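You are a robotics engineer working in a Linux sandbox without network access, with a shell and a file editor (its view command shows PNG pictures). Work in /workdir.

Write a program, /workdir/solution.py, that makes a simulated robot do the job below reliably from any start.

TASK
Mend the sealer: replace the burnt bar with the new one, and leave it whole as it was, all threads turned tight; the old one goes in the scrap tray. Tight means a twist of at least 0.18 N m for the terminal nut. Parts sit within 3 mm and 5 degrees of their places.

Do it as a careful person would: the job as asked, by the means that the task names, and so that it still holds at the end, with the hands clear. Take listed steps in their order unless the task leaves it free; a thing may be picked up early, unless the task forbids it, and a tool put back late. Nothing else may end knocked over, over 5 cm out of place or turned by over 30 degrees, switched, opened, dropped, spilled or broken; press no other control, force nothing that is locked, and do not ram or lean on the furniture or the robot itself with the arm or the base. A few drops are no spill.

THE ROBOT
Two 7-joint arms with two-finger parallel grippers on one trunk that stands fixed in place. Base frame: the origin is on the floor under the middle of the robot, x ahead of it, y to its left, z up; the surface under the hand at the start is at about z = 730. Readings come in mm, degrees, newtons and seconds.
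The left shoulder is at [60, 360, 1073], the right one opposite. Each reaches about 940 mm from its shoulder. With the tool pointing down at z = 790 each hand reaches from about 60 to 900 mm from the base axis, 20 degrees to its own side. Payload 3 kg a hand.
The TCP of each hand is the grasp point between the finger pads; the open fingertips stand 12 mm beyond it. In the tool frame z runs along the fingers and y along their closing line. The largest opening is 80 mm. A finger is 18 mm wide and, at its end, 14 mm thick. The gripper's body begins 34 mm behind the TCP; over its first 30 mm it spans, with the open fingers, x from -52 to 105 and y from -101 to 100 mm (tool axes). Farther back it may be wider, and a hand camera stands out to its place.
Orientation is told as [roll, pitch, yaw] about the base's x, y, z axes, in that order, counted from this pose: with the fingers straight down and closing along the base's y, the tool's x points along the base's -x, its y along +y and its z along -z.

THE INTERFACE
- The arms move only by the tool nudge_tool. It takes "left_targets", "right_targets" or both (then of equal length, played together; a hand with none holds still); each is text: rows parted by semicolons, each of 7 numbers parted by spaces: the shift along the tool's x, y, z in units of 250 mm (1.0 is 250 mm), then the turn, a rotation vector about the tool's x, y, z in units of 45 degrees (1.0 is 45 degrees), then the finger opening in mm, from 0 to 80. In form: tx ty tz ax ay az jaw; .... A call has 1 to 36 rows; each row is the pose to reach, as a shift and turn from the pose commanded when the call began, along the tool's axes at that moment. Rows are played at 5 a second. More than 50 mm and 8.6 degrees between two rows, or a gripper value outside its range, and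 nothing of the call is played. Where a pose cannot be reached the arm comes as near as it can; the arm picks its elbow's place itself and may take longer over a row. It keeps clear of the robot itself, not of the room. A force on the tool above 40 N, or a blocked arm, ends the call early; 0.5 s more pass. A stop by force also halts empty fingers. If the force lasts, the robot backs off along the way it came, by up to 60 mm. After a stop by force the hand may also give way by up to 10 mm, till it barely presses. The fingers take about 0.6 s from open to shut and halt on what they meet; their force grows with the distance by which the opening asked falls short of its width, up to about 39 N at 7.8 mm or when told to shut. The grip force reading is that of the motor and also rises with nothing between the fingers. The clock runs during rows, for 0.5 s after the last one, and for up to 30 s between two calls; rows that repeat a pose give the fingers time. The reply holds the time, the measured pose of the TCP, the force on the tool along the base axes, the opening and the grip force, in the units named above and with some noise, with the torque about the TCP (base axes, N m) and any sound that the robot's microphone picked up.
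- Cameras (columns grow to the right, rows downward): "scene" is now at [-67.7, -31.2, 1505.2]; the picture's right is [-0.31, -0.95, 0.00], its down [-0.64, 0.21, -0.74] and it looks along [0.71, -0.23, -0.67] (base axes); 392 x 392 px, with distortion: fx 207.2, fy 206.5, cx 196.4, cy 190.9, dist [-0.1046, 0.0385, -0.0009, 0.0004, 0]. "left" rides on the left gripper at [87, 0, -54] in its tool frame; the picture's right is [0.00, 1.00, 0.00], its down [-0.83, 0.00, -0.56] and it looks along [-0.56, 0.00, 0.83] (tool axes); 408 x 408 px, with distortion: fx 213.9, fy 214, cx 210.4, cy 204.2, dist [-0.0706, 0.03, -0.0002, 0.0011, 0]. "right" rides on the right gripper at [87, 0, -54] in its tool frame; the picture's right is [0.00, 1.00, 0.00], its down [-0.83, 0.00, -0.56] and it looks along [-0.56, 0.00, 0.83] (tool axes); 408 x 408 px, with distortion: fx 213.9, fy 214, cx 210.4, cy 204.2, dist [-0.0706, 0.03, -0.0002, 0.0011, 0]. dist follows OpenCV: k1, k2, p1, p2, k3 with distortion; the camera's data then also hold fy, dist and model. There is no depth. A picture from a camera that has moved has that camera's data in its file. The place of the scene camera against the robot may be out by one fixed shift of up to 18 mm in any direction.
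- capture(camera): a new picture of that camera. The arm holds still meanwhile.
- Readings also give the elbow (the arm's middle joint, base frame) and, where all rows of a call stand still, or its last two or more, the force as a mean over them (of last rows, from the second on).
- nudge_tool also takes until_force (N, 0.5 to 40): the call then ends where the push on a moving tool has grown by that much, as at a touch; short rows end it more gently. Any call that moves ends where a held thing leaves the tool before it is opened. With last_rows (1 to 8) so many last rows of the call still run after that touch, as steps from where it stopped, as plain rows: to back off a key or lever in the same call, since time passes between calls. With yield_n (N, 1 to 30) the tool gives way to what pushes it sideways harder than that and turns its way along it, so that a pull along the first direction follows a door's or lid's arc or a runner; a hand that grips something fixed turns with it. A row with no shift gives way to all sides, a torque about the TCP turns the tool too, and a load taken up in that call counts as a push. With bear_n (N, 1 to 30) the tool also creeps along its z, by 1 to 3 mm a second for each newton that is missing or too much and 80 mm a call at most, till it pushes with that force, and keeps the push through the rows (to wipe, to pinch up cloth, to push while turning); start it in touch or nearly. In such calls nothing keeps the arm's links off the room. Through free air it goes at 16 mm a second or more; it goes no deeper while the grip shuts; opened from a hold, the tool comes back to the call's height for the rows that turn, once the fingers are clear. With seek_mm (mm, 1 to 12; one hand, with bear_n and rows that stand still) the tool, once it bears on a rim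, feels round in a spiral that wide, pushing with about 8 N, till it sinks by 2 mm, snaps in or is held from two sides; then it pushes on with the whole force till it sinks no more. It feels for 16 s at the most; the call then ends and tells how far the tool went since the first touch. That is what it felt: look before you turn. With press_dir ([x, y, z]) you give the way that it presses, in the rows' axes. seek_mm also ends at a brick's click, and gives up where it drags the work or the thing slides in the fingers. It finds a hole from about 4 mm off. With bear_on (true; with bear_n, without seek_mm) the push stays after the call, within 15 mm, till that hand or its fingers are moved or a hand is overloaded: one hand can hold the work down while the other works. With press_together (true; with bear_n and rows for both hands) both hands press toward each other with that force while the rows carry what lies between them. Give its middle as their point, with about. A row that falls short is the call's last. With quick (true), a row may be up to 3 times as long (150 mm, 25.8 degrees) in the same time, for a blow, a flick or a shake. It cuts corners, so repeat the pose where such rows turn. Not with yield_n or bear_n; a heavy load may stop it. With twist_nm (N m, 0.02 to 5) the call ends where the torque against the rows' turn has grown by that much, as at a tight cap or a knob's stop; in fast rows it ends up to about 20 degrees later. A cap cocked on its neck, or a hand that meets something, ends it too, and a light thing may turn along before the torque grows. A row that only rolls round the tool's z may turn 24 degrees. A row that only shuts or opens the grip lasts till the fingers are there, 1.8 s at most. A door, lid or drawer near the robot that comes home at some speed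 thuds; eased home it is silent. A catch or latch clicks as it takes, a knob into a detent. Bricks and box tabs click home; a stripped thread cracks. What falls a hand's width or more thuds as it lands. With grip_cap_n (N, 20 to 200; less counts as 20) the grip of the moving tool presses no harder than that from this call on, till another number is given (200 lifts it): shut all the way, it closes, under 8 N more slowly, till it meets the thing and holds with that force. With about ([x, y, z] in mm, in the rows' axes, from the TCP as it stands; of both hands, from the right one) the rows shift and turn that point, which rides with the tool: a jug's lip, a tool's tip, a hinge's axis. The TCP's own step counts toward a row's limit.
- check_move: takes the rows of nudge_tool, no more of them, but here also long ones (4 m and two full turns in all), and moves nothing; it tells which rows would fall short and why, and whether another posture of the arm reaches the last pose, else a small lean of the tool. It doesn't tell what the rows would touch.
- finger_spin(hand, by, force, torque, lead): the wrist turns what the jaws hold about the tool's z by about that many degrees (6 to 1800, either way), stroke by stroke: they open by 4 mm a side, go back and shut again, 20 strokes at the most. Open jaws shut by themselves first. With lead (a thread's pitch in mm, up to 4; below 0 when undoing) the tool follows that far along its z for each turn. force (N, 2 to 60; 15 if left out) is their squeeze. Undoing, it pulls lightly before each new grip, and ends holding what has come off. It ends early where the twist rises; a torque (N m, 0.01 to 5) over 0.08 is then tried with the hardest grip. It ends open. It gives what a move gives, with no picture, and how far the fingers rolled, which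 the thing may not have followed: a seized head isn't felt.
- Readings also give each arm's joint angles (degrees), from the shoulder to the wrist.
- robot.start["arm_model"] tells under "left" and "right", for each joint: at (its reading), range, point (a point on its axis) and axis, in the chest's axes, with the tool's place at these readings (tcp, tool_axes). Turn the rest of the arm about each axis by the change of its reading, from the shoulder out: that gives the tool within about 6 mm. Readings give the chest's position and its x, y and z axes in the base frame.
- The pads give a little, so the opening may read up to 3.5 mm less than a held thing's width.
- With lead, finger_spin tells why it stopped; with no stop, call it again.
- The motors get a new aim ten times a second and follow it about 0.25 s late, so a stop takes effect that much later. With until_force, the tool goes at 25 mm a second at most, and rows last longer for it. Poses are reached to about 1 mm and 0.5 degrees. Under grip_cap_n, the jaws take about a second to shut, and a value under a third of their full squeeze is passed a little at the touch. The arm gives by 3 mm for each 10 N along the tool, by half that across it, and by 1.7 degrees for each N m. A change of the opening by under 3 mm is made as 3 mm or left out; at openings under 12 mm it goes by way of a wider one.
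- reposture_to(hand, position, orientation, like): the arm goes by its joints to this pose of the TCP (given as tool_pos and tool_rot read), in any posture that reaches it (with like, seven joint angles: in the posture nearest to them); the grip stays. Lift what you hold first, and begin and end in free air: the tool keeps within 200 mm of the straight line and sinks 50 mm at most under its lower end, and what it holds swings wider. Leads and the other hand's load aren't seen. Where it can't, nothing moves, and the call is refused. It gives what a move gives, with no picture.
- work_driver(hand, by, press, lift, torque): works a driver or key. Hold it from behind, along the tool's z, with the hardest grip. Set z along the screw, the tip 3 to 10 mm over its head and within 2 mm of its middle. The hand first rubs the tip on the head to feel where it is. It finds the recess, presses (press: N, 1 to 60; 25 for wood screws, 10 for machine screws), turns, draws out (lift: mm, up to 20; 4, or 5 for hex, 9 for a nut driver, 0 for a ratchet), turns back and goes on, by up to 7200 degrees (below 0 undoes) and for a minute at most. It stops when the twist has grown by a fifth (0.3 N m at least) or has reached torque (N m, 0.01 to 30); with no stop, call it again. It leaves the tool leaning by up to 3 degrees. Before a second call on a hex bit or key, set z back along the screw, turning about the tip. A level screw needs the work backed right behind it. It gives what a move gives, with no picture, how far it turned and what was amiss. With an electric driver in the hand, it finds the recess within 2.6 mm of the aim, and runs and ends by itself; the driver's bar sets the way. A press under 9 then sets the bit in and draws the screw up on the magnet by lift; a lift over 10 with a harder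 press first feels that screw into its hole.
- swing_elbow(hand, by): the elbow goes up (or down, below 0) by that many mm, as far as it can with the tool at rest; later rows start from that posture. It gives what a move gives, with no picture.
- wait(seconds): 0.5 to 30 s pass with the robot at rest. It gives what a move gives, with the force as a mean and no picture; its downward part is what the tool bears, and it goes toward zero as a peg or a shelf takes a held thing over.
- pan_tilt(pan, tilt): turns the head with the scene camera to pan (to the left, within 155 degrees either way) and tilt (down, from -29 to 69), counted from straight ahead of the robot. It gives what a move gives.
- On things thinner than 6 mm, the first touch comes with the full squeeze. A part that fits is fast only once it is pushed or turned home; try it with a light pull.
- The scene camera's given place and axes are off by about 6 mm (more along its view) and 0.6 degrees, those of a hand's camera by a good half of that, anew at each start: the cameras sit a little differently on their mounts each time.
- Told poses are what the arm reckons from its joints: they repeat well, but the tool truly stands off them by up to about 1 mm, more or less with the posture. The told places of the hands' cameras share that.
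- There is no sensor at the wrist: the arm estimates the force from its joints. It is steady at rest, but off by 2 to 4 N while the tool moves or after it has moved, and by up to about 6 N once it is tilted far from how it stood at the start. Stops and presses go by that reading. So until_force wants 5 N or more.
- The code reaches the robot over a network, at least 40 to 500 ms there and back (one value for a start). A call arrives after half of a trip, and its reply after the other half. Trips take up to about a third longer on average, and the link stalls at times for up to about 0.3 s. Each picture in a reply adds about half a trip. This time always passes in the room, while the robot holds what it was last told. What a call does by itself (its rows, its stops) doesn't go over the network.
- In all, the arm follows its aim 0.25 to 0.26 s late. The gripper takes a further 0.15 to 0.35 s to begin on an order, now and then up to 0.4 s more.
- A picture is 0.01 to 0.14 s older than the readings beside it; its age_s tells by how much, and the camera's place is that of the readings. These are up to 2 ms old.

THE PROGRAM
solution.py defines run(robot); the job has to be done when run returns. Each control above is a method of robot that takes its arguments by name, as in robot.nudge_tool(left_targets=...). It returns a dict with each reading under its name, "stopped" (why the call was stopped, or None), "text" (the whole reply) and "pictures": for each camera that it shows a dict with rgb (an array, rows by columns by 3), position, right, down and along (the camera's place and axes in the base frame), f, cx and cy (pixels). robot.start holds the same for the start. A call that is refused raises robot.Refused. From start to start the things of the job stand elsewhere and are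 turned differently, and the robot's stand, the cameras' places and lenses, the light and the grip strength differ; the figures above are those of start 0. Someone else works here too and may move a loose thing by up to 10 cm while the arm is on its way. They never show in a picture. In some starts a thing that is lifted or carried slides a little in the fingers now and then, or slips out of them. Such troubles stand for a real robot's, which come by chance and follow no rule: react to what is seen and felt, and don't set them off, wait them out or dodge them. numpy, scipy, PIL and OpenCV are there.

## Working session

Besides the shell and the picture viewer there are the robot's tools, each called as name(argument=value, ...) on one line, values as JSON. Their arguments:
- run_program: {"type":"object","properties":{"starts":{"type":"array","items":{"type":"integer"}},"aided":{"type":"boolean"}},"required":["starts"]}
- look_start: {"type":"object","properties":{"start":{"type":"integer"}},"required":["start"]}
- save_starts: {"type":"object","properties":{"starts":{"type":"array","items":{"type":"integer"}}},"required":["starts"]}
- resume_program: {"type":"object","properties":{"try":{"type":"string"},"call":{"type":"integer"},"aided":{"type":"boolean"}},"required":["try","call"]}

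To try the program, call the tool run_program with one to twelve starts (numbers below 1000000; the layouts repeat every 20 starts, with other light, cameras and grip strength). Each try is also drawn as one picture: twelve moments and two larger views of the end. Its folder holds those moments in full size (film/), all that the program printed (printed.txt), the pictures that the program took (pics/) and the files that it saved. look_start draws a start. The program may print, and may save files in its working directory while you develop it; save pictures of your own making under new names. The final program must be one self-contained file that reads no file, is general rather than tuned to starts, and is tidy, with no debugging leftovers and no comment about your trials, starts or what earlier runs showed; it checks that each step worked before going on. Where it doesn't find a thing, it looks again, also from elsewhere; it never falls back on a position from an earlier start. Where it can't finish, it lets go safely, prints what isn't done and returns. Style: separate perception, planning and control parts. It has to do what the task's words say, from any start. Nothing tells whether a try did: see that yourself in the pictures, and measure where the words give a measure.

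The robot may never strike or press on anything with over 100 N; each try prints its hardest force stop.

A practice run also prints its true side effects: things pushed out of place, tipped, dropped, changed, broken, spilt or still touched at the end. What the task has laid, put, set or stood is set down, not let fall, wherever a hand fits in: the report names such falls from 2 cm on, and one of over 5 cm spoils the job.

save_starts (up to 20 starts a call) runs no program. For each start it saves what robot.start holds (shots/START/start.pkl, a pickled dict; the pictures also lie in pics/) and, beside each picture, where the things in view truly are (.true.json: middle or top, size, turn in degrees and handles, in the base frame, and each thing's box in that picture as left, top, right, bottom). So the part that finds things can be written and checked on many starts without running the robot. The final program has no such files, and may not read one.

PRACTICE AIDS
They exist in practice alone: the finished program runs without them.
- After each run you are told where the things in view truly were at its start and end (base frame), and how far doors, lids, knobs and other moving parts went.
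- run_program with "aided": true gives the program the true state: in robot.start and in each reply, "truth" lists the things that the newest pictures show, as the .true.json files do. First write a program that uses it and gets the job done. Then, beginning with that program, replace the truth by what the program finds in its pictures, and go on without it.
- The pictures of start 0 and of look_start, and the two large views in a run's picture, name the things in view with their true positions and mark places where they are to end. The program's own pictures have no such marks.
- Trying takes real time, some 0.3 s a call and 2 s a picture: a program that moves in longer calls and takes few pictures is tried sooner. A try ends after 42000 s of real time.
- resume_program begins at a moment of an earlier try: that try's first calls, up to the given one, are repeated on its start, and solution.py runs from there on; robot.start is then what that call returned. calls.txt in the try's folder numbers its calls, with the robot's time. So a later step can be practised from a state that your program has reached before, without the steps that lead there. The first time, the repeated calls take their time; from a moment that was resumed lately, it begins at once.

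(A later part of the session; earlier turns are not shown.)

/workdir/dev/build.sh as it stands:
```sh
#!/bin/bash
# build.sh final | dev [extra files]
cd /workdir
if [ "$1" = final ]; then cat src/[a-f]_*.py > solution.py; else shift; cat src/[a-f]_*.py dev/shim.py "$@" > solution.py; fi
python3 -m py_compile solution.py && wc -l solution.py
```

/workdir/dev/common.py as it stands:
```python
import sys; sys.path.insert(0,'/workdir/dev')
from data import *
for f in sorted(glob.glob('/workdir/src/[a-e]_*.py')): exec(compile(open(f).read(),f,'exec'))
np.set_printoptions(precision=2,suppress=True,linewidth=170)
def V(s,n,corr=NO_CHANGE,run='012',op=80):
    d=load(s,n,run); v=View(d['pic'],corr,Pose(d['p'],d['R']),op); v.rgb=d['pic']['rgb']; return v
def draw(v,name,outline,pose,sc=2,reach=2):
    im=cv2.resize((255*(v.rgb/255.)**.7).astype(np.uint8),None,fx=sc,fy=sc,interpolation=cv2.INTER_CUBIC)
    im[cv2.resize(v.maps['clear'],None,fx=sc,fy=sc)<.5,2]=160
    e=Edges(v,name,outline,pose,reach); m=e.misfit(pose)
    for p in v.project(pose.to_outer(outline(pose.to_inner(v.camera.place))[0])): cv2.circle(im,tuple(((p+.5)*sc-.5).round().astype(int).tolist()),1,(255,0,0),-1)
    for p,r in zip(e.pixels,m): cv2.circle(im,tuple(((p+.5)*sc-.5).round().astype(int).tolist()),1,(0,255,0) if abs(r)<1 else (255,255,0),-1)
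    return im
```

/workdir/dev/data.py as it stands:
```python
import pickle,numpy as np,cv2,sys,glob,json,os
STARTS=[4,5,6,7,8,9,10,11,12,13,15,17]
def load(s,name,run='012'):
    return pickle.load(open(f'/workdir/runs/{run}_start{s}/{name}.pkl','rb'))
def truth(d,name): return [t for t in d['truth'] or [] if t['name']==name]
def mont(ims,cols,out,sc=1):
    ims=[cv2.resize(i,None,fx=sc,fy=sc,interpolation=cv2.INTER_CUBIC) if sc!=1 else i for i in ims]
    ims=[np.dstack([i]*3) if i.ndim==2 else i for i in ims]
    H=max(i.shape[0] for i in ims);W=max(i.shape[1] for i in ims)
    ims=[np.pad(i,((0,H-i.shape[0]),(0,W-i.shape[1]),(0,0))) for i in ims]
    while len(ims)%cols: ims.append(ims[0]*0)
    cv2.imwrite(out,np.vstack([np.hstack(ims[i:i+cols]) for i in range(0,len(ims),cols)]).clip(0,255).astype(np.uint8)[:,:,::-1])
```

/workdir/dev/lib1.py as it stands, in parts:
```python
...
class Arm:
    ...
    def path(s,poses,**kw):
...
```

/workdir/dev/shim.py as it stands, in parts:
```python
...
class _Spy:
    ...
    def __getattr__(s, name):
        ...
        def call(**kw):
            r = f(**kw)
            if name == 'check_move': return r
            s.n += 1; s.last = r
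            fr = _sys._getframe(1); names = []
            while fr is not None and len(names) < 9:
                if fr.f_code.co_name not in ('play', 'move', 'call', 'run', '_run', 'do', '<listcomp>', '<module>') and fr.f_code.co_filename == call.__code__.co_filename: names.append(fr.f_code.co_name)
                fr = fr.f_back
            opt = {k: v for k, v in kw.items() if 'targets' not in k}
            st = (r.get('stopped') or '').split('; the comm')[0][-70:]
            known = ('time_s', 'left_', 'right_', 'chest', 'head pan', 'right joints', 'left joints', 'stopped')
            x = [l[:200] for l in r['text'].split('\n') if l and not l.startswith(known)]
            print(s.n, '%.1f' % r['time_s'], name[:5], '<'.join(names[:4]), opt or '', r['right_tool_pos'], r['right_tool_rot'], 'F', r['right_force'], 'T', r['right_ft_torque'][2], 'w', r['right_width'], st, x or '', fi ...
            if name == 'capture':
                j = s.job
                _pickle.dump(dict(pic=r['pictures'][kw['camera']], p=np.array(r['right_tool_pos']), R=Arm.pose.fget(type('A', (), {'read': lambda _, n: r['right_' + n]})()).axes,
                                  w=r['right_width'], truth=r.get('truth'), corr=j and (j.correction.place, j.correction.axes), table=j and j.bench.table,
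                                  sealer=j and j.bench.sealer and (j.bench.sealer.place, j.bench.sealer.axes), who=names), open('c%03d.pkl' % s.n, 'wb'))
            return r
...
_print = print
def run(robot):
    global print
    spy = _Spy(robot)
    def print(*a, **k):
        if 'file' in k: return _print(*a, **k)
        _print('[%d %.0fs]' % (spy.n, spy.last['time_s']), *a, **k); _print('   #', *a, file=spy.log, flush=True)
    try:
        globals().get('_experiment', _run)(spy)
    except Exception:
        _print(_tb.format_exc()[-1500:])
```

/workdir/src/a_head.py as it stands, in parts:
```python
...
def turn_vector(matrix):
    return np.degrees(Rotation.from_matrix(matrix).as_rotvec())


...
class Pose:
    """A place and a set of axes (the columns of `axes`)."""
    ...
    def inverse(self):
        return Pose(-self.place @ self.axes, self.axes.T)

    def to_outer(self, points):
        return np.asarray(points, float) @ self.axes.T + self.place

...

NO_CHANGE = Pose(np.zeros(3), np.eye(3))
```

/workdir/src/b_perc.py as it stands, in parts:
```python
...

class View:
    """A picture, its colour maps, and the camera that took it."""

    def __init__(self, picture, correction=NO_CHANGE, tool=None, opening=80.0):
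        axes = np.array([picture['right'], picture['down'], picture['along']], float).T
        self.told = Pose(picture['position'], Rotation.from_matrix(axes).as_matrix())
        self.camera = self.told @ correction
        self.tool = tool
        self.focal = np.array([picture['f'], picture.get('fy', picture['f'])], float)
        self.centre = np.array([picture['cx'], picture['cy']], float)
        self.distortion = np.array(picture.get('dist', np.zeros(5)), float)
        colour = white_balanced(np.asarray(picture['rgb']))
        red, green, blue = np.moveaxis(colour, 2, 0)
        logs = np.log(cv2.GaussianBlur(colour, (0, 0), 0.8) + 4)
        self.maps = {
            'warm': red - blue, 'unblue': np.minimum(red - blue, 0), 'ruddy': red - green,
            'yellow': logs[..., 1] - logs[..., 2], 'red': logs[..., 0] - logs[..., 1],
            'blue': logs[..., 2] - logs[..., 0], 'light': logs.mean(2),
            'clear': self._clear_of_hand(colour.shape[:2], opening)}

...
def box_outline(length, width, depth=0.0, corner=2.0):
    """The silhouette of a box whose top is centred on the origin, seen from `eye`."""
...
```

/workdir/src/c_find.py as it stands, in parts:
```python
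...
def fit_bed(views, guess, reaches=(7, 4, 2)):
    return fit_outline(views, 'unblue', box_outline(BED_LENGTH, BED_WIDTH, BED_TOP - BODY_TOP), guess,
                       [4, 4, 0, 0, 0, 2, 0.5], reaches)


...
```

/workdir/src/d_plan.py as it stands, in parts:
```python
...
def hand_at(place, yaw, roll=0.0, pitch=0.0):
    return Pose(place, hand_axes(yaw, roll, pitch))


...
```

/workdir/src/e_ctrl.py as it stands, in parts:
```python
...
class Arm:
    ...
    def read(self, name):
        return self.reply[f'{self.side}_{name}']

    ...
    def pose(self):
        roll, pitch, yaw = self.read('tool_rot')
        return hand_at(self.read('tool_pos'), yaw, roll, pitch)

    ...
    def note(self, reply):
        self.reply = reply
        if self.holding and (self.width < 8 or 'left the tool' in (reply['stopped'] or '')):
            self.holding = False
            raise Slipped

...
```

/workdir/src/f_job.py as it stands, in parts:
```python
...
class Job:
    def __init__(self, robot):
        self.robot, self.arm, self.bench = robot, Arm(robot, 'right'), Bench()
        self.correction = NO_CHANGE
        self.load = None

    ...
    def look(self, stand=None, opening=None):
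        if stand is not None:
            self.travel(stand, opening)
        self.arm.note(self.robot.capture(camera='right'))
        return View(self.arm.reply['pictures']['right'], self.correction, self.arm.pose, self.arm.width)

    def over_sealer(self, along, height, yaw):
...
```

run_program(starts=[0,1,9], aided=true)

```text
start 0: the program ran to its end; ended at 2 s after 2 calls; force stops 0; side effects: none; picture: runs/013_start0/film.png
truly, at the start (base frame, mm): new bar middle [533.0, -28.0, 747.0], turned -91.0 degrees; terminal nut middle [688.0, -45.0, 811.0], turned -90.0 degrees; terminal nut middle [688.0, -245.0, 811.0], turned -90.0 degrees; burnt bar middle [688.0, -145.0, 799.0], turned -90.0 degrees; sealer scrap top [542.0, -356.0, 734.0], turned -76.0 degrees; sealer press arm middle [688.0, -348.0, 987.0], turned to 100.0 degrees (shut 0.0, open 100.0); bar rest middle [533.0, -28.0, 736.0], turned -91.0 degrees; scrap tray middle [542.0, -356.0, 741.0], turned -76.0 degrees; thumb nut middle [568.0, 220.0, 737.0], turned -90.0 degrees; filling funnel middle [708.0, 190.0, 782.0], turned -90.0 degrees; bag sealer middle [685.0, -181.0, 788.0], turned -90.0 degrees; funnel rest middle [708.0, 190.0, 745.0], turned -90.0 degrees; ring arm middle [553.0, 348.0, 738.0], turned 0.0 degrees
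truly, at the end (base frame, mm): new bar middle [533.0, -28.0, 747.0], turned -91.0 degrees; terminal nut middle [688.0, -45.0, 811.0], turned -90.0 degrees; terminal nut middle [688.0, -245.0, 811.0], turned -90.0 degrees; burnt bar middle [688.0, -145.0, 799.0], turned -90.0 degrees; sealer scrap top [542.0, -356.0, 734.0], turned -76.0 degrees; sealer press arm middle [688.0, -348.0, 987.0], turned to 100.0 degrees (shut 0.0, open 100.0); scrap tray middle [542.0, -356.0, 741.0], turned -76.0 degrees; bag sealer middle [685.0, -181.0, 788.0], turned -90.0 degrees; ring arm middle [553.0, 348.0, 738.0], turned 0.0 degrees; spacer sleeve middle [633.0, 475.0, 797.0], turned -90.0 degrees; thumb nut middle [568.0, 220.0, 737.0], turned -90.0 degrees; bag spout middle [578.0, 545.0, 763.0], turned -90.0 degrees; filling stand base middle [688.0, 350.0, 819.0], turned -90.0 degrees; filling funnel middle [708.0, 190.0, 782.0], turned -90.0 degrees; bar rest middle [533.0, -28.0, 736.0], turned -91.0 degrees
truly, parts that move: sealer press arm turns from 0 (shut) to 100 (open) degrees: 100 at the start, 100 to 100 on the way, 100 at the end
Traceback (most recent call last):
  File "solution.py", line 1055, in run
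    globals().get('_experiment', _run)(spy)
    ~~~~~~~~~~~~~~~~~~~~~~~~~~~~~~~~~~^^^^^
  File "solution.py", line 1011, in run
    Job(robot).do()
    ~~~~~~~~~~~~~^^
  File "solution.py", line 990, in do
    view = self.find_sealer()
  File "solution.py", line 752, in find_sealer
    scene = View(self.robot.capture(camera='scene')['pictures']['scene'])
                 ~~~~~~~~~~~~~~~~~~^^^^^^^^^^^^^^^^
  File "solution.py", line 1034, in call
    print(s.n, '%.1f' % r['time_s'], name[:5], '<'.join(names[:4]), opt or '', r['right_tool_pos'], r['right_tool_rot'], 'F', r['right_force'], 'T', r['right_ft_torque'][2], 'w', r['right_width'], st, x or '', file=s.log, flush=True)
                        ~^^^^^^^^^^
KeyError: 'time_s'

start 1: the program ran to its end; ended at 3 s after 2 calls; force stops 0; side effects: none; picture: runs/013_start1/film.png
truly, at the start (base frame, mm): new bar middle [595.0, -58.0, 747.0], turned -92.0 degrees; terminal nut middle [688.0, -45.0, 811.0], turned -90.0 degrees; terminal nut middle [688.0, -245.0, 811.0], turned -90.0 degrees; burnt bar middle [688.0, -145.0, 799.0], turned -90.0 degrees; sealer scrap top [497.0, -307.0, 734.0], turned -95.0 degrees; sealer press arm middle [688.0, -348.0, 987.0], turned to 100.0 degrees (shut 0.0, open 100.0); filling funnel middle [708.0, 190.0, 782.0], turned -90.0 degrees; funnel rest middle [708.0, 190.0, 745.0], turned -90.0 degrees; scrap tray middle [497.0, -307.0, 741.0], turned -95.0 degrees; thumb nut middle [568.0, 220.0, 737.0], turned -90.0 degrees; filling stand base middle [688.0, 350.0, 819.0], turned -90.0 degrees; bar rest middle [595.0, -58.0, 736.0], turned -92.0 degrees; ring arm middle [553.0, 347.0, 738.0], turned 0.0 degrees; filling stand leaflet middle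 [927.0, 350.0, 863.0], turned -90.0 degrees; bag sealer middle [685.0, -181.0, 788.0], turned -90.0 degrees; sealer leaflet middle [895.0, -121.0, 863.0], turned -97.0 degrees
truly, at the end (base frame, mm): new bar middle [595.0, -58.0, 747.0], turned -92.0 degrees; terminal nut middle [688.0, -45.0, 811.0], turned -90.0 degrees; terminal nut middle [688.0, -245.0, 811.0], turned -90.0 degrees; burnt bar middle [688.0, -145.0, 799.0], turned -90.0 degrees; sealer scrap top [497.0, -307.0, 734.0], turned -95.0 degrees; sealer press arm middle [688.0, -348.0, 987.0], turned to 100.0 degrees (shut 0.0, open 100.0); scrap tray middle [497.0, -307.0, 741.0], turned -95.0 degrees; ring arm middle [553.0, 347.0, 738.0], turned 0.0 degrees; bag sealer middle [685.0, -181.0, 788.0], turned -90.0 degrees; spacer sleeve middle [633.0, 475.0, 797.0], turned -90.0 degrees; thumb nut middle [568.0, 220.0, 737.0], turned -90.0 degrees; bag spout middle [578.0, 545.0, 763.0], turned -90.0 degrees; filling stand base middle [688.0, 350.0, 819.0], turned -90.0 degrees; filling funnel middle [708.0, 190.0, 782.0], turned -90.0 degrees
truly, parts that move: sealer press arm turns from 0 (shut) to 100 (open) degrees: 100 at the start, 100 to 100 on the way, 100 at the end
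Traceback (most recent call last):
  File "solution.py", line 1055, in run
    globals().get('_experiment', _run)(spy)
    ~~~~~~~~~~~~~~~~~~~~~~~~~~~~~~~~~~^^^^^
  File "solution.py", line 1011, in run
    Job(robot).do()
    ~~~~~~~~~~~~~^^
  File "solution.py", line 990, in do
    view = self.find_sealer()
  File "solution.py", line 752, in find_sealer
    scene = View(self.robot.capture(camera='scene')['pictures']['scene'])
                 ~~~~~~~~~~~~~~~~~~^^^^^^^^^^^^^^^^
  File "solution.py", line 1034, in call
    print(s.n, '%.1f' % r['time_s'], name[:5], '<'.join(names[:4]), opt or '', r['right_tool_pos'], r['right_tool_rot'], 'F', r['right_force'], 'T', r['right_ft_torque'][2], 'w', r['right_width'], st, x or '', file=s.log, flush=True)
                        ~^^^^^^^^^^
KeyError: 'time_s'

start 9: the program ran to its end; ended at 3 s after 2 calls; force stops 0; side effects: none; picture: runs/013_start9/film.png
truly, at the start (base frame, mm): new bar middle [459.0, -40.0, 747.0], turned -102.0 degrees; terminal nut middle [638.0, -45.0, 811.0], turned -90.0 degrees; terminal nut middle [638.0, -245.0, 811.0], turned -90.0 degrees; burnt bar middle [638.0, -145.0, 799.0], turned -90.0 degrees; sealer scrap top [475.0, -350.0, 734.0], turned -71.0 degrees; sealer press arm middle [638.0, -348.0, 987.0], turned to 100.0 degrees (shut 0.0, open 100.0); scrap tray middle [475.0, -350.0, 741.0], turned -71.0 degrees; filling funnel middle [658.0, 190.0, 782.0], turned -90.0 degrees; thumb nut middle [518.0, 220.0, 737.0], turned -90.0 degrees; funnel rest middle [658.0, 190.0, 745.0], turned -90.0 degrees; bar rest middle [459.0, -40.0, 736.0], turned -102.0 degrees; bag sealer middle [635.0, -181.0, 788.0], turned -90.0 degrees; ring arm middle [503.0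, 348.0, 738.0], turned 0.0 degrees; filling stand base middle [638.0, 350.0, 819.0], turned -90.0 degrees; sealer leaflet middle [825.0, -136.0, 863.0], turned -82.0 degrees
truly, at the end (base frame, mm): new bar middle [459.0, -40.0, 747.0], turned -102.0 degrees; terminal nut middle [638.0, -45.0, 811.0], turned -90.0 degrees; terminal nut middle [638.0, -245.0, 811.0], turned -90.0 degrees; burnt bar middle [638.0, -145.0, 799.0], turned -90.0 degrees; sealer scrap top [475.0, -350.0, 734.0], turned -71.0 degrees; sealer press arm middle [638.0, -348.0, 987.0], turned to 100.0 degrees (shut 0.0, open 100.0); scrap tray middle [475.0, -350.0, 741.0], turned -71.0 degrees; ring arm middle [503.0, 348.0, 738.0], turned 0.0 degrees; spacer sleeve middle [583.0, 475.0, 797.0], turned -90.0 degrees; thumb nut middle [518.0, 220.0, 737.0], turned -90.0 degrees; bag sealer middle [635.0, -181.0, 788.0], turned -90.0 degrees; bag spout middle [528.0, 545.0, 763.0], turned -90.0 degrees; filling funnel middle [658.0, 190.0, 782.0], turned -90.0 degrees; filling stand base middle [638.0, 350.0, 819.0], turned -90.0 degrees; bar rest middle [459.0, -40.0, 736.0], turned -102.0 degrees; funnel rest middle [658.0, 190.0, 745.0], turned -90.0 degrees
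truly, parts that move: sealer press arm turns from 0 (shut) to 100 (open) degrees: 100 at the start, 100 to 100 on the way, 100 at the end
Traceback (most recent call last):
  File "solution.py", line 1055, in run
    globals().get('_experiment', _run)(spy)
    ~~~~~~~~~~~~~~~~~~~~~~~~~~~~~~~~~~^^^^^
  File "solution.py", line 1011, in run
    Job(robot).do()
    ~~~~~~~~~~~~~^^
  File "solution.py", line 990, in do
    view = self.find_sealer()
  File "solution.py", line 752, in find_sealer
    scene = View(self.robot.capture(camera='scene')['pictures']['scene'])
                 ~~~~~~~~~~~~~~~~~~^^^^^^^^^^^^^^^^
  File "solution.py", line 1034, in call
    print(s.n, '%.1f' % r['time_s'], name[:5], '<'.join(names[:4]), opt or '', r['right_tool_pos'], r['right_tool_rot'], 'F', r['right_force'], 'T', r['right_ft_torque'][2], 'w', r['right_width'], st, x or '', file=s.log, flush=True)
                        ~^^^^^^^^^^
KeyError: 'time_s'
```

```bash
cd /workdir && cat > /tmp/t11.py <<'E'
exec(open('/workdir/dev/common.py').read())
for s in (4,9,13):
    M=[]
    st=pickle.load(open(f'/workdir/shots/{s}/start.pkl','rb')); r=st['right_tool_rot']; m=hand_at(st['right_tool_pos'],r[2],r[0],r[1]).inverse()@View(st['pictures']['right']).told
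    M.append(np.r_[m.place,turn_vector(m.axes)])
    for n in 'survey v1 v2 v3 v4 v5 v6 v7'.split():
        v=V(s,n); m=v.tool.inverse()@v.told; M.append(np.r_[m.place,turn_vector(m.axes)])
    print(s,np.mean(M,0),np.std(M,0),M[0]-np.mean(M,0))
seen=set()
for s in range(20):
    T={}
    for f in glob.glob(f'/workdir/shots/{s}/pics/*.true.json'):
        for t in json.load(open(f))['things']: T.setdefault(t['name'],t)
    S=np.array(T['bag sealer']['centre'][:2])+[3,36]
    if 'sealer leaflet' in T: t=T['sealer leaflet']; print(s,np.array(t['centre'][:2])-S,t['size'],t['yaw'],t.get('tilt'),t['foot_top_z'])
    for n,t in T.items():
        if n not in seen and 'size' in t and 'centre' in t: seen.add(n); print('   ',n,np.array(t['centre'][:2])-S,t['size'],t['foot_top_z'])
E
python3 /tmp/t11.py
```

```text
4 [ 85.98   0.23 -52.93 -26.8  -26.77  87.09] [0.27 0.12 0.22 0.06 0.03 0.04] [-0.18 -0.13 -0.17  0.    0.02 -0.01]
9 [ 85.81   0.26 -53.02 -26.82 -26.82  87.08] [0.32 0.18 0.24 0.07 0.08 0.05] [ 0.19  0.15  0.22 -0.07 -0.08 -0.01]
13 [ 86.     0.29 -52.98 -26.81 -26.76  87.11] [0.32 0.33 0.38 0.06 0.07 0.06] [ 0.1  -0.34  0.28 -0.01 -0.01 -0.05]
    new bar [-155.  117.] [230.0, 24.0, 10.0] [742.0, 752.0]
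    terminal nut [  0. 100.] [28.0, 27.0, 15.0] [804.0, 819.0]
    burnt bar [0. 0.] [230.0, 24.0, 10.0] [794.0, 804.0]
    bar rest [-155.  117.] [156.0, 44.0, 12.0] [730.0, 742.0]
    scrap tray [-146. -211.] [270.0, 75.0, 22.0] [730.0, 752.0]
    thumb nut [-120.  365.] [32.0, 30.0, 15.0] [730.0, 745.0]
    filling funnel [ 20. 335.] [108.0, 108.0, 80.0] [742.0, 822.0]
    bag sealer [ -3. -36.] [332.0, 90.0, 116.0] [730.0, 846.0]
    funnel rest [ 20. 335.] [70.0, 70.0, 30.0] [730.0, 760.0]
    ring arm [-135.  493.] [56.0, 127.0, 16.0] [730.0, 746.0]
1 [207.  24.] [420.0, 193.0, 265.0] -97.0 0 [730.0, 995.0]
    filling stand base [  0. 495.] [130.0, 165.0, 178.0] [730.0, 908.0]
    filling stand leaflet [239. 495.] [420.0, 193.0, 265.0] [730.0, 995.0]
    sealer leaflet [207.  24.] [420.0, 193.0, 265.0] [730.0, 995.0]
    spacer sleeve [-55. 620.] [27.0, 27.0, 135.0] [730.0, 865.0]
4 [214.   1.] [420.0, 193.0, 265.0] -93.0 0 [730.0, 995.0]
5 [ 183. -136.] [420.0, 193.0, 265.0] -87.0 0 [730.0, 995.0]
9 [187.   9.] [420.0, 193.0, 265.0] -82.0 0 [730.0, 995.0]
10 [ 167. -102.] [420.0, 193.0, 265.0] -89.0 0 [730.0, 995.0]
12 [162.  43.] [420.0, 193.0, 265.0] -92.0 0 [730.0, 995.0]
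14 [165. -48.] [420.0, 193.0, 265.0] -90.0 0 [730.0, 995.0]
17 [187. -87.] [420.0, 193.0, 265.0] -100.0 0 [730.0, 995.0]
```

```bash
cd /workdir && python3 - <<'E'
s=open('/workdir/src/f_job.py').read()
s=s.replace("""        self.arm.note(self.robot.capture(camera='right'))
        return View(self.arm.reply['pictures']['right'], self.correction, self.arm.pose, self.arm.width)
""","""        picture = self.robot.capture(camera='right')['pictures']['right']
        told = camera_pose(picture)
        self.mounts.append(self.arm.pose.inverse() @ told)
        return View(picture, self.correction, told @ mean_pose(self.mounts).inverse(), self.arm.width)
""")
s=s.replace("        self.correction = NO_CHANGE\n","        self.correction, self.mounts = NO_CHANGE, []\n")
open('/workdir/src/f_job.py','w').write(s)
s=open('/workdir/src/b_perc.py').read()
s=s.replace("""        axes = np.array([picture['right'], picture['down'], picture['along']], float).T
        self.told = Pose(picture['position'], Rotation.from_matrix(axes).as_matrix())
""","""        self.told = camera_pose(picture)
""")
s=s.replace("class View:","""def camera_pose(picture):
    axes = np.array([picture['right'], picture['down'], picture['along']], float).T
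    return Pose(picture['position'], Rotation.from_matrix(axes).as_matrix())


class View:""")
open('/workdir/src/b_perc.py','w').write(s)
s=open('/workdir/src/a_head.py').read()
s=s.replace("NO_CHANGE = Pose(np.zeros(3), np.eye(3))\n","""NO_CHANGE = Pose(np.zeros(3), np.eye(3))


def mean_pose(poses):
    return Pose(np.mean([pose.place for pose in poses], 0),
                Rotation.from_matrix([pose.axes for pose in poses]).mean().as_matrix())
""")
open('/workdir/src/a_head.py','w').write(s)
s=open('/workdir/dev/shim.py').read()
s=s.replace("s.n += 1; s.last = r\n","s.n += 1; full = r\n            if name == 'capture': r = dict(s.last, **{k: r.get(k) for k in ('pictures', 'truth', 'stopped')}, text='')\n            s.last = r\n")
s=s.replace("            return r\n        return call","            return full\n        return call")
s=s.replace("_print(_tb.format_exc()[-1500:])","_print(_tb.format_exc()[-700:])")
open('/workdir/dev/shim.py','w').write(s)
E
dev/build.sh dev
```

```text
1070 solution.py
```

run_program(starts=[0], aided=true)

```text
start 0: the program ran to its end; ended at 538 s after 194 calls; force stops 0; side effects: none; picture: runs/014_start0/film.png
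truly, at the start (base frame, mm): new bar middle [533.0, -28.0, 747.0], turned -91.0 degrees; terminal nut middle [688.0, -45.0, 811.0], turned -90.0 degrees; terminal nut middle [688.0, -245.0, 811.0], turned -90.0 degrees; burnt bar middle [688.0, -145.0, 799.0], turned -90.0 degrees; sealer scrap top [542.0, -356.0, 734.0], turned -76.0 degrees; sealer press arm middle [688.0, -348.0, 987.0], turned to 100.0 degrees (shut 0.0, open 100.0); bar rest middle [533.0, -28.0, 736.0], turned -91.0 degrees; scrap tray middle [542.0, -356.0, 741.0], turned -76.0 degrees; thumb nut middle [568.0, 220.0, 737.0], turned -90.0 degrees; filling funnel middle [708.0, 190.0, 782.0], turned -90.0 degrees; bag sealer middle [685.0, -181.0, 788.0], turned -90.0 degrees; funnel rest middle [708.0, 190.0, 745.0], turned -90.0 degrees; ring arm middle [553.0, 348.0, 738.0], turned 0.0 degrees
truly, at the end (base frame, mm): new bar middle [687.0, -145.0, 799.0], turned -90.0 degrees; terminal nut middle [687.0, -45.0, 814.0], turned 147.0 degrees; terminal nut middle [687.0, -245.0, 814.0], turned 153.0 degrees; burnt bar middle [536.0, -358.0, 739.0], turned -76.0 degrees; sealer scrap top [539.0, -357.0, 734.0], turned -76.0 degrees; sealer press arm middle [687.0, -348.0, 987.0], turned to 100.0 degrees (shut 0.0, open 100.0); bar rest middle [533.0, -28.0, 736.0], turned -91.0 degrees; bag sealer middle [684.0, -181.0, 788.0], turned -90.0 degrees; scrap tray middle [539.0, -357.0, 741.0], turned -76.0 degrees; ring arm middle [553.0, 348.0, 738.0], turned 0.0 degrees; spacer sleeve middle [633.0, 475.0, 797.0], turned -90.0 degrees; thumb nut middle [568.0, 220.0, 737.0], turned -90.0 degrees; bag spout middle [578.0, 545.0, 763.0], turned -90.0 degrees; sealer leaflet middle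 [869.0, -147.0, 863.0], turned -87.0 degrees; filling stand base middle [688.0, 350.0, 819.0], turned -90.0 degrees; filling funnel middle [708.0, 190.0, 782.0], turned -90.0 degrees
truly, parts that move: sealer press arm turns from 0 (shut) to 100 (open) degrees: 100 at the start, 100 to 100 on the way, 100 at the end
 ] -0.16 [ 687.64 -145.07  794.4 ] 0.82
[105 326s]   bar at [532.9 -28.  752.8] 88.7 1.0 grip [0. 0. 1.] [88.7  0.   0. ]
[110 331s]   bar in hand [-0.02  0.    0.82] [ 0.14 -0.07  1.77] [-0.59  0.13  0.25] 1.0
[112 334s]   bar in hand [ 0.14 -0.07  1.77] [0.14 0.03 1.73] [-1.12  0.96  0.23] 1.0
[116 338s]   try 0 0 [ 0.07 -0.3  23.97] 0.16 False [ 0.15  0.2  18.77] 0.16 [-1.0, -1.1, 0.8]
[117 338s]   bar in hand [0.14 0.03 1.73] [0.11 0.04 1.73] [-1.57  0.66  0.2 ] 1.0
[118 342s]   seated [-0.15 -0.1   0.77]
[121 344s]   lies [-0.18  0.12  0.24] 0.07 0.99
[125 354s]   sealer [0.07 0.24 0.  ] 0.13 [ 687.72 -144.83  794.4 ] 0.73
[127 358s]   nut at [467.35 -44.83 745.4 ] 1.0
[131 362s]   nut in hand [ 0.15  0.07 -0.9 ] [ 0.04  0.02 -1.22] 1.0 fixed z [-0.5  0.  -0.9]
[134 366s]   nut in hand [ 0.04  0.02 -1.22] [ 0.42  0.   -1.4 ] 1.0 fixed z [ 0.11 -0.01 -1.22]
[137 370s]   peck 0 0 [ 0.15 -0.07  1.7 ] [ 0.05 -0.27 -0.4 ] [0.3, 0.2, 2.6]
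[140 373s]   peck 0 0 [ 0.05 -0.27  2.1 ] [ 0.05 -0.37 -0.4 ] [-0.4, 1.0, 0.3]
[145 378s]   peck 1 0 [ 0.95 -0.07  2.1 ] [ 0.85 -0.37  0.6 ] [-0.4, -1.2, 0.1]
[149 383s]   peck -1 0 [-1.15 -0.17  2.2 ] [-1.15 -0.17 -5.7 ] [-0.9, 0.1, 1.9]
[152 395s]   turn 0 True [686.7 -44.7 824. ] [0.04, 0.07, 0.04] [-0.5, 0.1, -0.5] 27.2 [686.58 -45.05 824.65]
[155 408s]   turn 1 True [686.6 -45.1 823.4] [-0.1, 0.24, -0.01] [-1.2, -0.2, 0.2] 26.9 [686.68 -44.63 823.8 ]
[158 422s]   turn 2 True [686.7 -44.5 821.8] [-0.25, 0.23, -0.19] [0.1, 1.6, -1.0] 27.2 [686.66 -44.78 822.59]
[160 434s]   turn 3 False [687.  -44.9 821.2] [-0.1, 0.15, 0.19] [-0.3, 0.8, -0.1] 34.7 [686.71 -45.08 821.91]
[166 443s]   sealer [-0.37  0.22  0.  ] 0.04 [ 687.35 -144.61  794.4 ] 0.8
[168 446s]   nut at [ 477.69 -174.6   745.4 ] 1.0
[172 450s]   nut in hand [ 0.11  0.1  -0.7 ] [ 0.19  0.07 -1.08] 1.0 fixed z [-0.46  0.04 -0.7 ]
[175 453s]   nut in hand [ 0.19  0.07 -1.08] [ 0.41  0.03 -1.17] 1.0 fixed z [ 0.25  0.02 -1.08]
[179 458s]   peck 0 0 [-0.    0.08  1.87] [-0.45 -0.33 -5.13] [0.0, 1.4, 0.5]
[182 476s]   turn 0 True [ 687.4 -245.3  823.7] [-0.11, -0.03, 0.27] [-1.6, 0.9, -1.3] 26.2 [ 687.11 -245.03  824.28]
[185 496s]   turn 1 True [ 687.6 -245.2  823.5] [0.02, 0.01, 0.05] [-1.0, -0.3, -0.1] 26.5 [ 687.18 -244.95  823.56]
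[188 516s]   turn 2 True [ 687.4 -245.   822.2] [-0.1, 0.01, 0.11] [-0.3, 0.6, 1.0] 26.9 [ 687.19 -244.94  822.57]
[191 534s]   turn 3 False [ 687.2 -244.7  821. ] [-0.07, 0.05, -0.06] [-0.5, -0.1, 0.0] 26.2 [ 687.33 -245.    821.76]
```

```bash
cd /workdir && head -24 runs/014_start0/printed.txt; sed -n '/^131 /,/^161 /p' runs/014_start0/trace.txt | cut -c1-250; grep -E "^(190|191) " runs/014_start0/trace.txt | cut -c1-300
```

```text
[6 6s]   calibrated 2 1.0 198.88 [ 0.  -0.3  1.5] [ 687.4  -145.96  794.  ] 90.38
[12 12s]   calibrated 5 1.0 201.06 [ 3.2 -1.4  0.1] [ 687.87 -145.26  794.  ] 90.0
[15 19s]   touch 0.39999999999997726
[25 30s]   calibrated 9 1.0 200.61 [ 2.9 -1.3  0.3] [ 687.97 -145.12  794.4 ] 90.03
[51 170s]   nut in hand [-0.34  0.41 -1.5 ] [-0.1   0.02 -1.61] 1.0 fixed z [-0.29  0.02 -1.5 ]
[54 177s]   parked at [ 477.9 -174.4  745.4] table 730.4
[75 268s]   nut in hand [-0.11 -0.22 -1.6 ] [ 0.62 -0.02 -1.68] 1.0 fixed z [ 0.48 -0.03 -1.6 ]
[78 277s]   parked at [468.1 -45.  745.5] table 730.4
[84 287s]   sealer [-0.25  0.69  0.  ] 0.1 [ 687.72 -144.43  794.4 ] 0.81
[93 297s]   tray release [ 536.2 -357.1  749. ] [104.1  -4.2  -0.2]
[96 307s]   laid True [ 0.4 -0.3 -0.1]
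[103 324s]   sealer [-0.08 -0.64  0.  ] -0.16 [ 687.64 -145.07  794.4 ] 0.82
[105 326s]   bar at [532.9 -28.  752.8] 88.7 1.0 grip [0. 0. 1.] [88.7  0.   0. ]
[110 331s]   bar in hand [-0.02  0.    0.82] [ 0.14 -0.07  1.77] [-0.59  0.13  0.25] 1.0
[112 334s]   bar in hand [ 0.14 -0.07  1.77] [0.14 0.03 1.73] [-1.12  0.96  0.23] 1.0
[116 338s]   try 0 0 [ 0.07 -0.3  23.97] 0.16 False [ 0.15  0.2  18.77] 0.16 [-1.0, -1.1, 0.8]
[117 338s]   bar in hand [0.14 0.03 1.73] [0.11 0.04 1.73] [-1.57  0.66  0.2 ] 1.0
[118 342s]   seated [-0.15 -0.1   0.77]
[121 344s]   lies [-0.18  0.12  0.24] 0.07 0.99
[125 354s]   sealer [0.07 0.24 0.  ] 0.13 [ 687.72 -144.83  794.4 ] 0.73
[127 358s]   nut at [467.35 -44.83 745.4 ] 1.0
[131 362s]   nut in hand [ 0.15  0.07 -0.9 ] [ 0.04  0.02 -1.22] 1.0 fixed z [-0.5  0.  -0.9]
[134 366s]   nut in hand [ 0.04  0.02 -1.22] [ 0.42  0.   -1.4 ] 1.0 fixed z [ 0.11 -0.01 -1.22]
[137 370s]   peck 0 0 [ 0.15 -0.07  1.7 ] [ 0.05 -0.27 -0.4 ] [0.3, 0.2, 2.6]
131 361.8 captu look<nut_in_hand<fetch_nut {'camera': 'right'} [467.5, -44.9, 744.5] [0.0, 0.0, 0.1] F [-1.3, -0.9, 0.7] T 0.2 w 26.9  
   #   nut in hand [ 0.15  0.07 -0.9 ] [ 0.04  0.02 -1.22] 1.0 fixed z [-0.5  0.  -0.9]
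132 362.6 nudge fetch_nut  [467.6, -44.9, 756.7] [0.0, 0.0, 0.1] F [-2.8, 1.6, 0.7] T -0.18 w 26.9  
133 366.1 nudge travel<set_nut_on_stud  [687.3, -45.1, 838.0] [0.0, 0.0, 0.1] F [0.4, -1.0, 0.2] T 0.09 w 26.9  
134 366.1 captu look<nut_in_hand<set_nut_on_stud {'camera': 'right'} [687.3, -45.1, 838.0] [0.0, 0.0, 0.1] F [0.4, -1.0, 0.2] T 0.09 w 26.9  
   #   nut in hand [ 0.04  0.02 -1.22] [ 0.42  0.   -1.4 ] 1.0 fixed z [ 0.11 -0.01 -1.22]
135 367.2 nudge settle<set_nut_on_stud  [688.3, -44.7, 831.8] [0.0, 0.0, 0.1] F [-0.3, 0.0, 1.7] T 0.15 w 26.9  
136 367.9 nudge settle<set_nut_on_stud  [688.1, -44.9, 831.7] [0.0, 0.0, 0.1] F [0.2, 0.3, 1.8] T 0.14 w 26.9  
137 369.9 nudge lower<set_nut_on_stud {'until_force': 6.0} [688.0, -45.1, 829.6] [0.0, 0.0, 0.1] F [0.3, 0.2, 2.6] T 0.11 w 26.9  7 (right hand): the force on the tool changed by as much as was asked 
   #   peck 0 0 [ 0.15 -0.07  1.7 ] [ 0.05 -0.27 -0.4 ] [0.3, 0.2, 2.6]
138 370.6 nudge set_nut_on_stud  [688.1, -45.2, 833.1] [0.0, 0.0, 0.1] F [-1.0, 0.4, 0.6] T 0.01 w 26.9  
139 371.4 nudge settle<set_nut_on_stud  [688.0, -45.1, 832.1] [0.0, 0.0, 0.1] F [-0.7, 0.9, 0.9] T 0.16 w 26.9  
140 373.4 nudge lower<set_nut_on_stud {'until_force': 6.0} [688.0, -45.2, 829.6] [0.0, 0.0, 0.1] F [-0.4, 1.0, 0.3] T 0.28 w 26.9  7 (right hand): the force on the tool changed by as much as was asked 
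   #   peck 0 0 [ 0.05 -0.27  2.1 ] [ 0.05 -0.37 -0.4 ] [-0.4, 1.0, 0.3]
141 374.1 nudge set_nut_on_stud  [688.0, -45.4, 832.7] [0.0, 0.0, 0.1] F [-0.3, 0.2, -2.0] T 0.04 w 26.9  
142 374.9 nudge settle<set_nut_on_stud  [689.3, -44.5, 831.8] [0.0, 0.0, 0.1] F [-1.1, 0.7, -1.4] T 0.12 w 26.9  
143 375.6 nudge settle<set_nut_on_stud  [689.3, -44.4, 831.9] [0.0, 0.0, 0.1] F [-1.2, 0.8, -1.3] T 0.12 w 26.9  
144 376.4 nudge settle<set_nut_on_stud  [688.9, -44.9, 832.1] [0.0, 0.0, 0.1] F [-0.4, -0.8, 0.1] T 0.13 w 26.9  
145 378.3 nudge lower<set_nut_on_stud {'until_force': 6.0} [688.8, -45.2, 830.6] [0.0, 0.0, 0.1] F [-0.4, -1.2, 0.1] T 0.2 w 26.9  7 (right hand): the force on the tool changed by as much as was asked 
   #   peck 1 0 [ 0.95 -0.07  2.1 ] [ 0.85 -0.37  0.6 ] [-0.4, -1.2, 0.1]
146 379.0 nudge set_nut_on_stud  [688.9, -44.9, 832.8] [0.0, 0.0, 0.1] F [0.1, -0.3, -0.4] T 0.08 w 26.9  
147 379.8 nudge settle<set_nut_on_stud  [686.9, -45.2, 832.2] [0.0, 0.0, 0.1] F [-0.2, -0.7, -1.0] T 0.15 w 26.9  
148 380.5 nudge settle<set_nut_on_stud  [686.8, -45.0, 832.2] [0.0, 0.0, 0.1] F [-0.1, -0.7, -1.0] T 0.14 w 26.9  
149 383.0 nudge lower<set_nut_on_stud {'until_force': 6.0} [686.8, -45.0, 824.3] [0.0, 0.0, 0.1] F [-0.9, 0.1, 1.9] T 0.26 w 26.9 10 (right hand): the force on the tool changed by as much as was asked 
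   #   peck -1 0 [-1.15 -0.17  2.2 ] [-1.15 -0.17 -5.7 ] [-0.9, 0.1, 1.9]
150 394.0 nudge strokes<screw_down {'twist_nm': 0.4} [686.6, -45.0, 824.1] [0.1, 0.2, -0.2] F [0.4, -0.8, -0.2] T 0.03 w 27.2  
151 395.1 nudge strokes<screw_down {'twist_nm': 0.4} [686.7, -44.7, 824.0] [0.1, 0.2, -59.8] F [-0.5, 0.1, -0.5] T 0.04 w 27.2  
152 395.1 captu look<screw_down {'camera': 'right'} [686.7, -44.7, 824.0] [0.1, 0.2, -59.8] F [-0.5, 0.1, -0.5] T 0.04 w 27.2  
   #   turn 0 True [686.7 -44.7 824. ] [0.04, 0.07, 0.04] [-0.5, 0.1, -0.5] 27.2 [686.58 -45.05 824.65]
153 406.6 nudge strokes<screw_down {'twist_nm': 0.4} [686.6, -45.2, 823.8] [-0.2, -0.2, 60.4] F [0.5, -2.0, -0.3] T 0.08 w 27.2  
154 408.3 nudge strokes<screw_down {'twist_nm': 0.4} [686.6, -45.1, 823.4] [-0.1, -0.1, -60.5] F [-1.2, -0.2, 0.2] T -0.01 w 26.9  
155 408.3 captu look<screw_down {'camera': 'right'} [686.6, -45.1, 823.4] [-0.1, -0.1, -60.5] F [-1.2, -0.2, 0.2] T -0.01 w 26.9  
   #   turn 1 True [686.6 -45.1 823.4] [-0.1, 0.24, -0.01] [-1.2, -0.2, 0.2] 26.9 [686.68 -44.63 823.8 ]
156 420.4 nudge strokes<screw_down {'twist_nm': 0.4} [686.6, -45.3, 822.1] [0.0, 0.3, 60.2] F [-1.5, -1.1, -1.5] T -0.06 w 27.2  
157 422.5 nudge strokes<screw_down {'twist_nm': 0.4} [686.7, -44.5, 821.8] [0.1, -0.1, -59.6] F [0.1, 1.6, -1.0] T -0.19 w 27.2  
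158 422.5 captu look<screw_down {'camera': 'right'} [686.7, -44.5, 821.8] [0.1, -0.1, -59.6] F [0.1, 1.6, -1.0] T -0.19 w 27.2  
   #   turn 2 True [686.7 -44.5 821.8] [-0.25, 0.23, -0.19] [0.1, 1.6, -1.0] 27.2 [686.66 -44.78 822.59]
159 434.0 nudge strokes<screw_down {'twist_nm': 0.4} [687.0, -44.9, 821.2] [-0.1, -0.1, -58.1] F [-0.3, 0.8, -0.1] T 0.19 w 34.7 stopped in row 29 (right hand): the torque grew by the amount asked 
160 434.0 captu look<screw_down {'camera': 'right'} [687.0, -44.9, 821.2] [-0.1, -0.1, -58.1] F [-0.3, 0.8, -0.1] T 0.19 w 34.7  
   #   turn 3 False [687.  -44.9 821.2] [-0.1, 0.15, 0.19] [-0.3, 0.8, -0.1] 34.7 [686.71 -45.08 821.91]
161 435.4 nudge set_opening<screw_down  [686.9, -44.9, 821.0] [-0.1, -0.1, -58.1] F [-0.5, 0.8, 0.0] T 0.16 w 43.9  
190 533.5 nudge strokes<screw_down {'twist_nm': 0.4} [687.2, -244.7, 821.0] [0.0, -0.1, -60.6] F [-0.5, -0.1, 0.0] T -0.06 w 26.2 stopped in row 10 (right hand): the torque grew by the amount asked 
191 533.5 captu look<screw_down {'camera': 'right'} [687.2, -244.7, 821.0] [0.0, -0.1, -60.6] F [-0.5, -0.1, 0.0] T -0.06 w 26.2  
```

View /workdir/runs/014_start0/film.png

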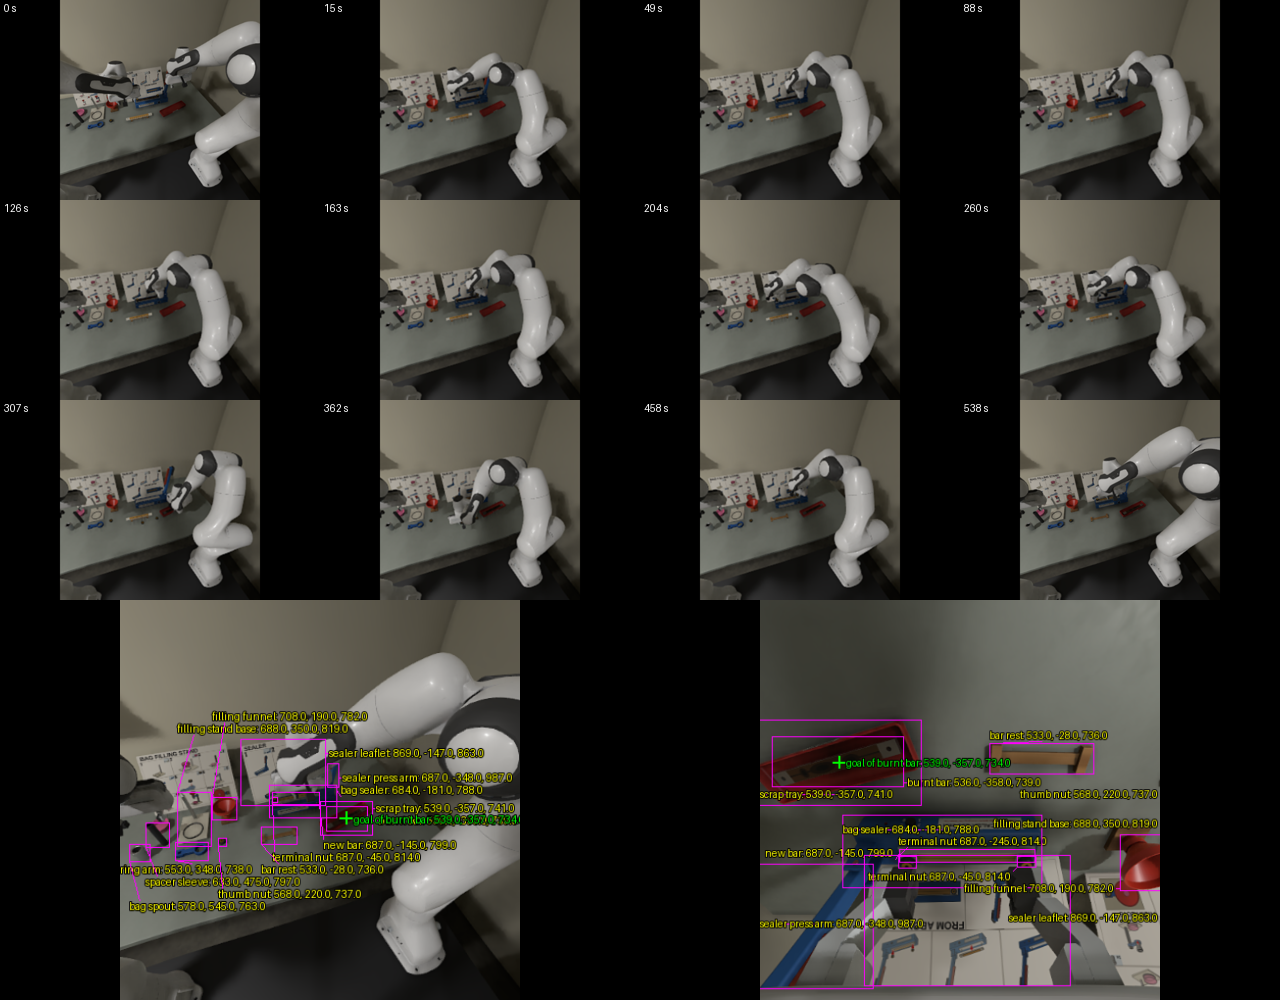

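```bash
cd /workdir && cat >> dev/common.py <<'E'
def C(run,n):
    d=pickle.load(open(f'/workdir/runs/{run}/c{n:03d}.pkl','rb'))
    corr=Pose(*d['corr']) if d['corr'] else NO_CHANGE
    hand=d['pic']['rgb'].shape[0]>400
    v=View(d['pic'],corr,Pose(d['p'],d['R']) if hand else None,d['w']); v.rgb=d['pic']['rgb']; v.d=d; v.table=d['table']; v.S=Pose(*d['sealer']) if d['sealer'] else None; v.who=d['who']
    return v
def caps(run): return sorted(int(os.path.basename(f)[1:-4]) for f in glob.glob(f'/workdir/runs/{run}/c[0-9]*.pkl'))
E
cat > /tmp/t12.py <<'E'
exec(open('/workdir/dev/common.py').read())
R='014_start0'; ims=[]
for n in caps(R):
    v=C(R,n)
    if 'measure_sealer' in v.who:
        f,sh=fit_bed([v],v.S); print(n,f.place,round(f.yaw,2),sh, f.to_outer([100,0,0])[:2],f.to_outer([-100,0,0])[:2])
        if n>100 and n<130: ims.append(draw(v,'unblue',box_outline(240,32,4),f))
mont(ims,2,'/workdir/v/a.png')
E
python3 /tmp/t12.py
```

```text
82 [ 687.57 -144.56  794.4 ] 90.03 0.8557692307692307 [687.51 -44.56] [ 687.62 -244.56]
84 [ 687.85 -144.    794.4 ] 90.16 0.8269230769230769 [687.57 -44.  ] [ 688.13 -244.  ]
101 [ 687.6  -145.03  794.4 ] 90.0 0.8942307692307693 [687.6  -45.03] [ 687.59 -245.03]
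103 [ 687.76 -145.07  794.4 ] 89.91 0.7884615384615384 [687.92 -45.07] [ 687.61 -245.07]
123 [ 687.5  -144.81  794.4 ] 90.04 0.8365384615384616 [687.42 -44.81] [ 687.57 -244.81]
125 [ 687.99 -145.77  794.4 ] 89.95 0.7788461538461539 [688.08 -45.77] [ 687.9  -245.77]
164 [ 687.27 -144.8   794.4 ] 90.15 0.8269230769230769 [687.02 -44.8 ] [ 687.53 -244.8 ]
166 [ 687.53 -143.75  794.4 ] 90.03 0.8269230769230769 [687.48 -43.75] [ 687.59 -243.75]
```

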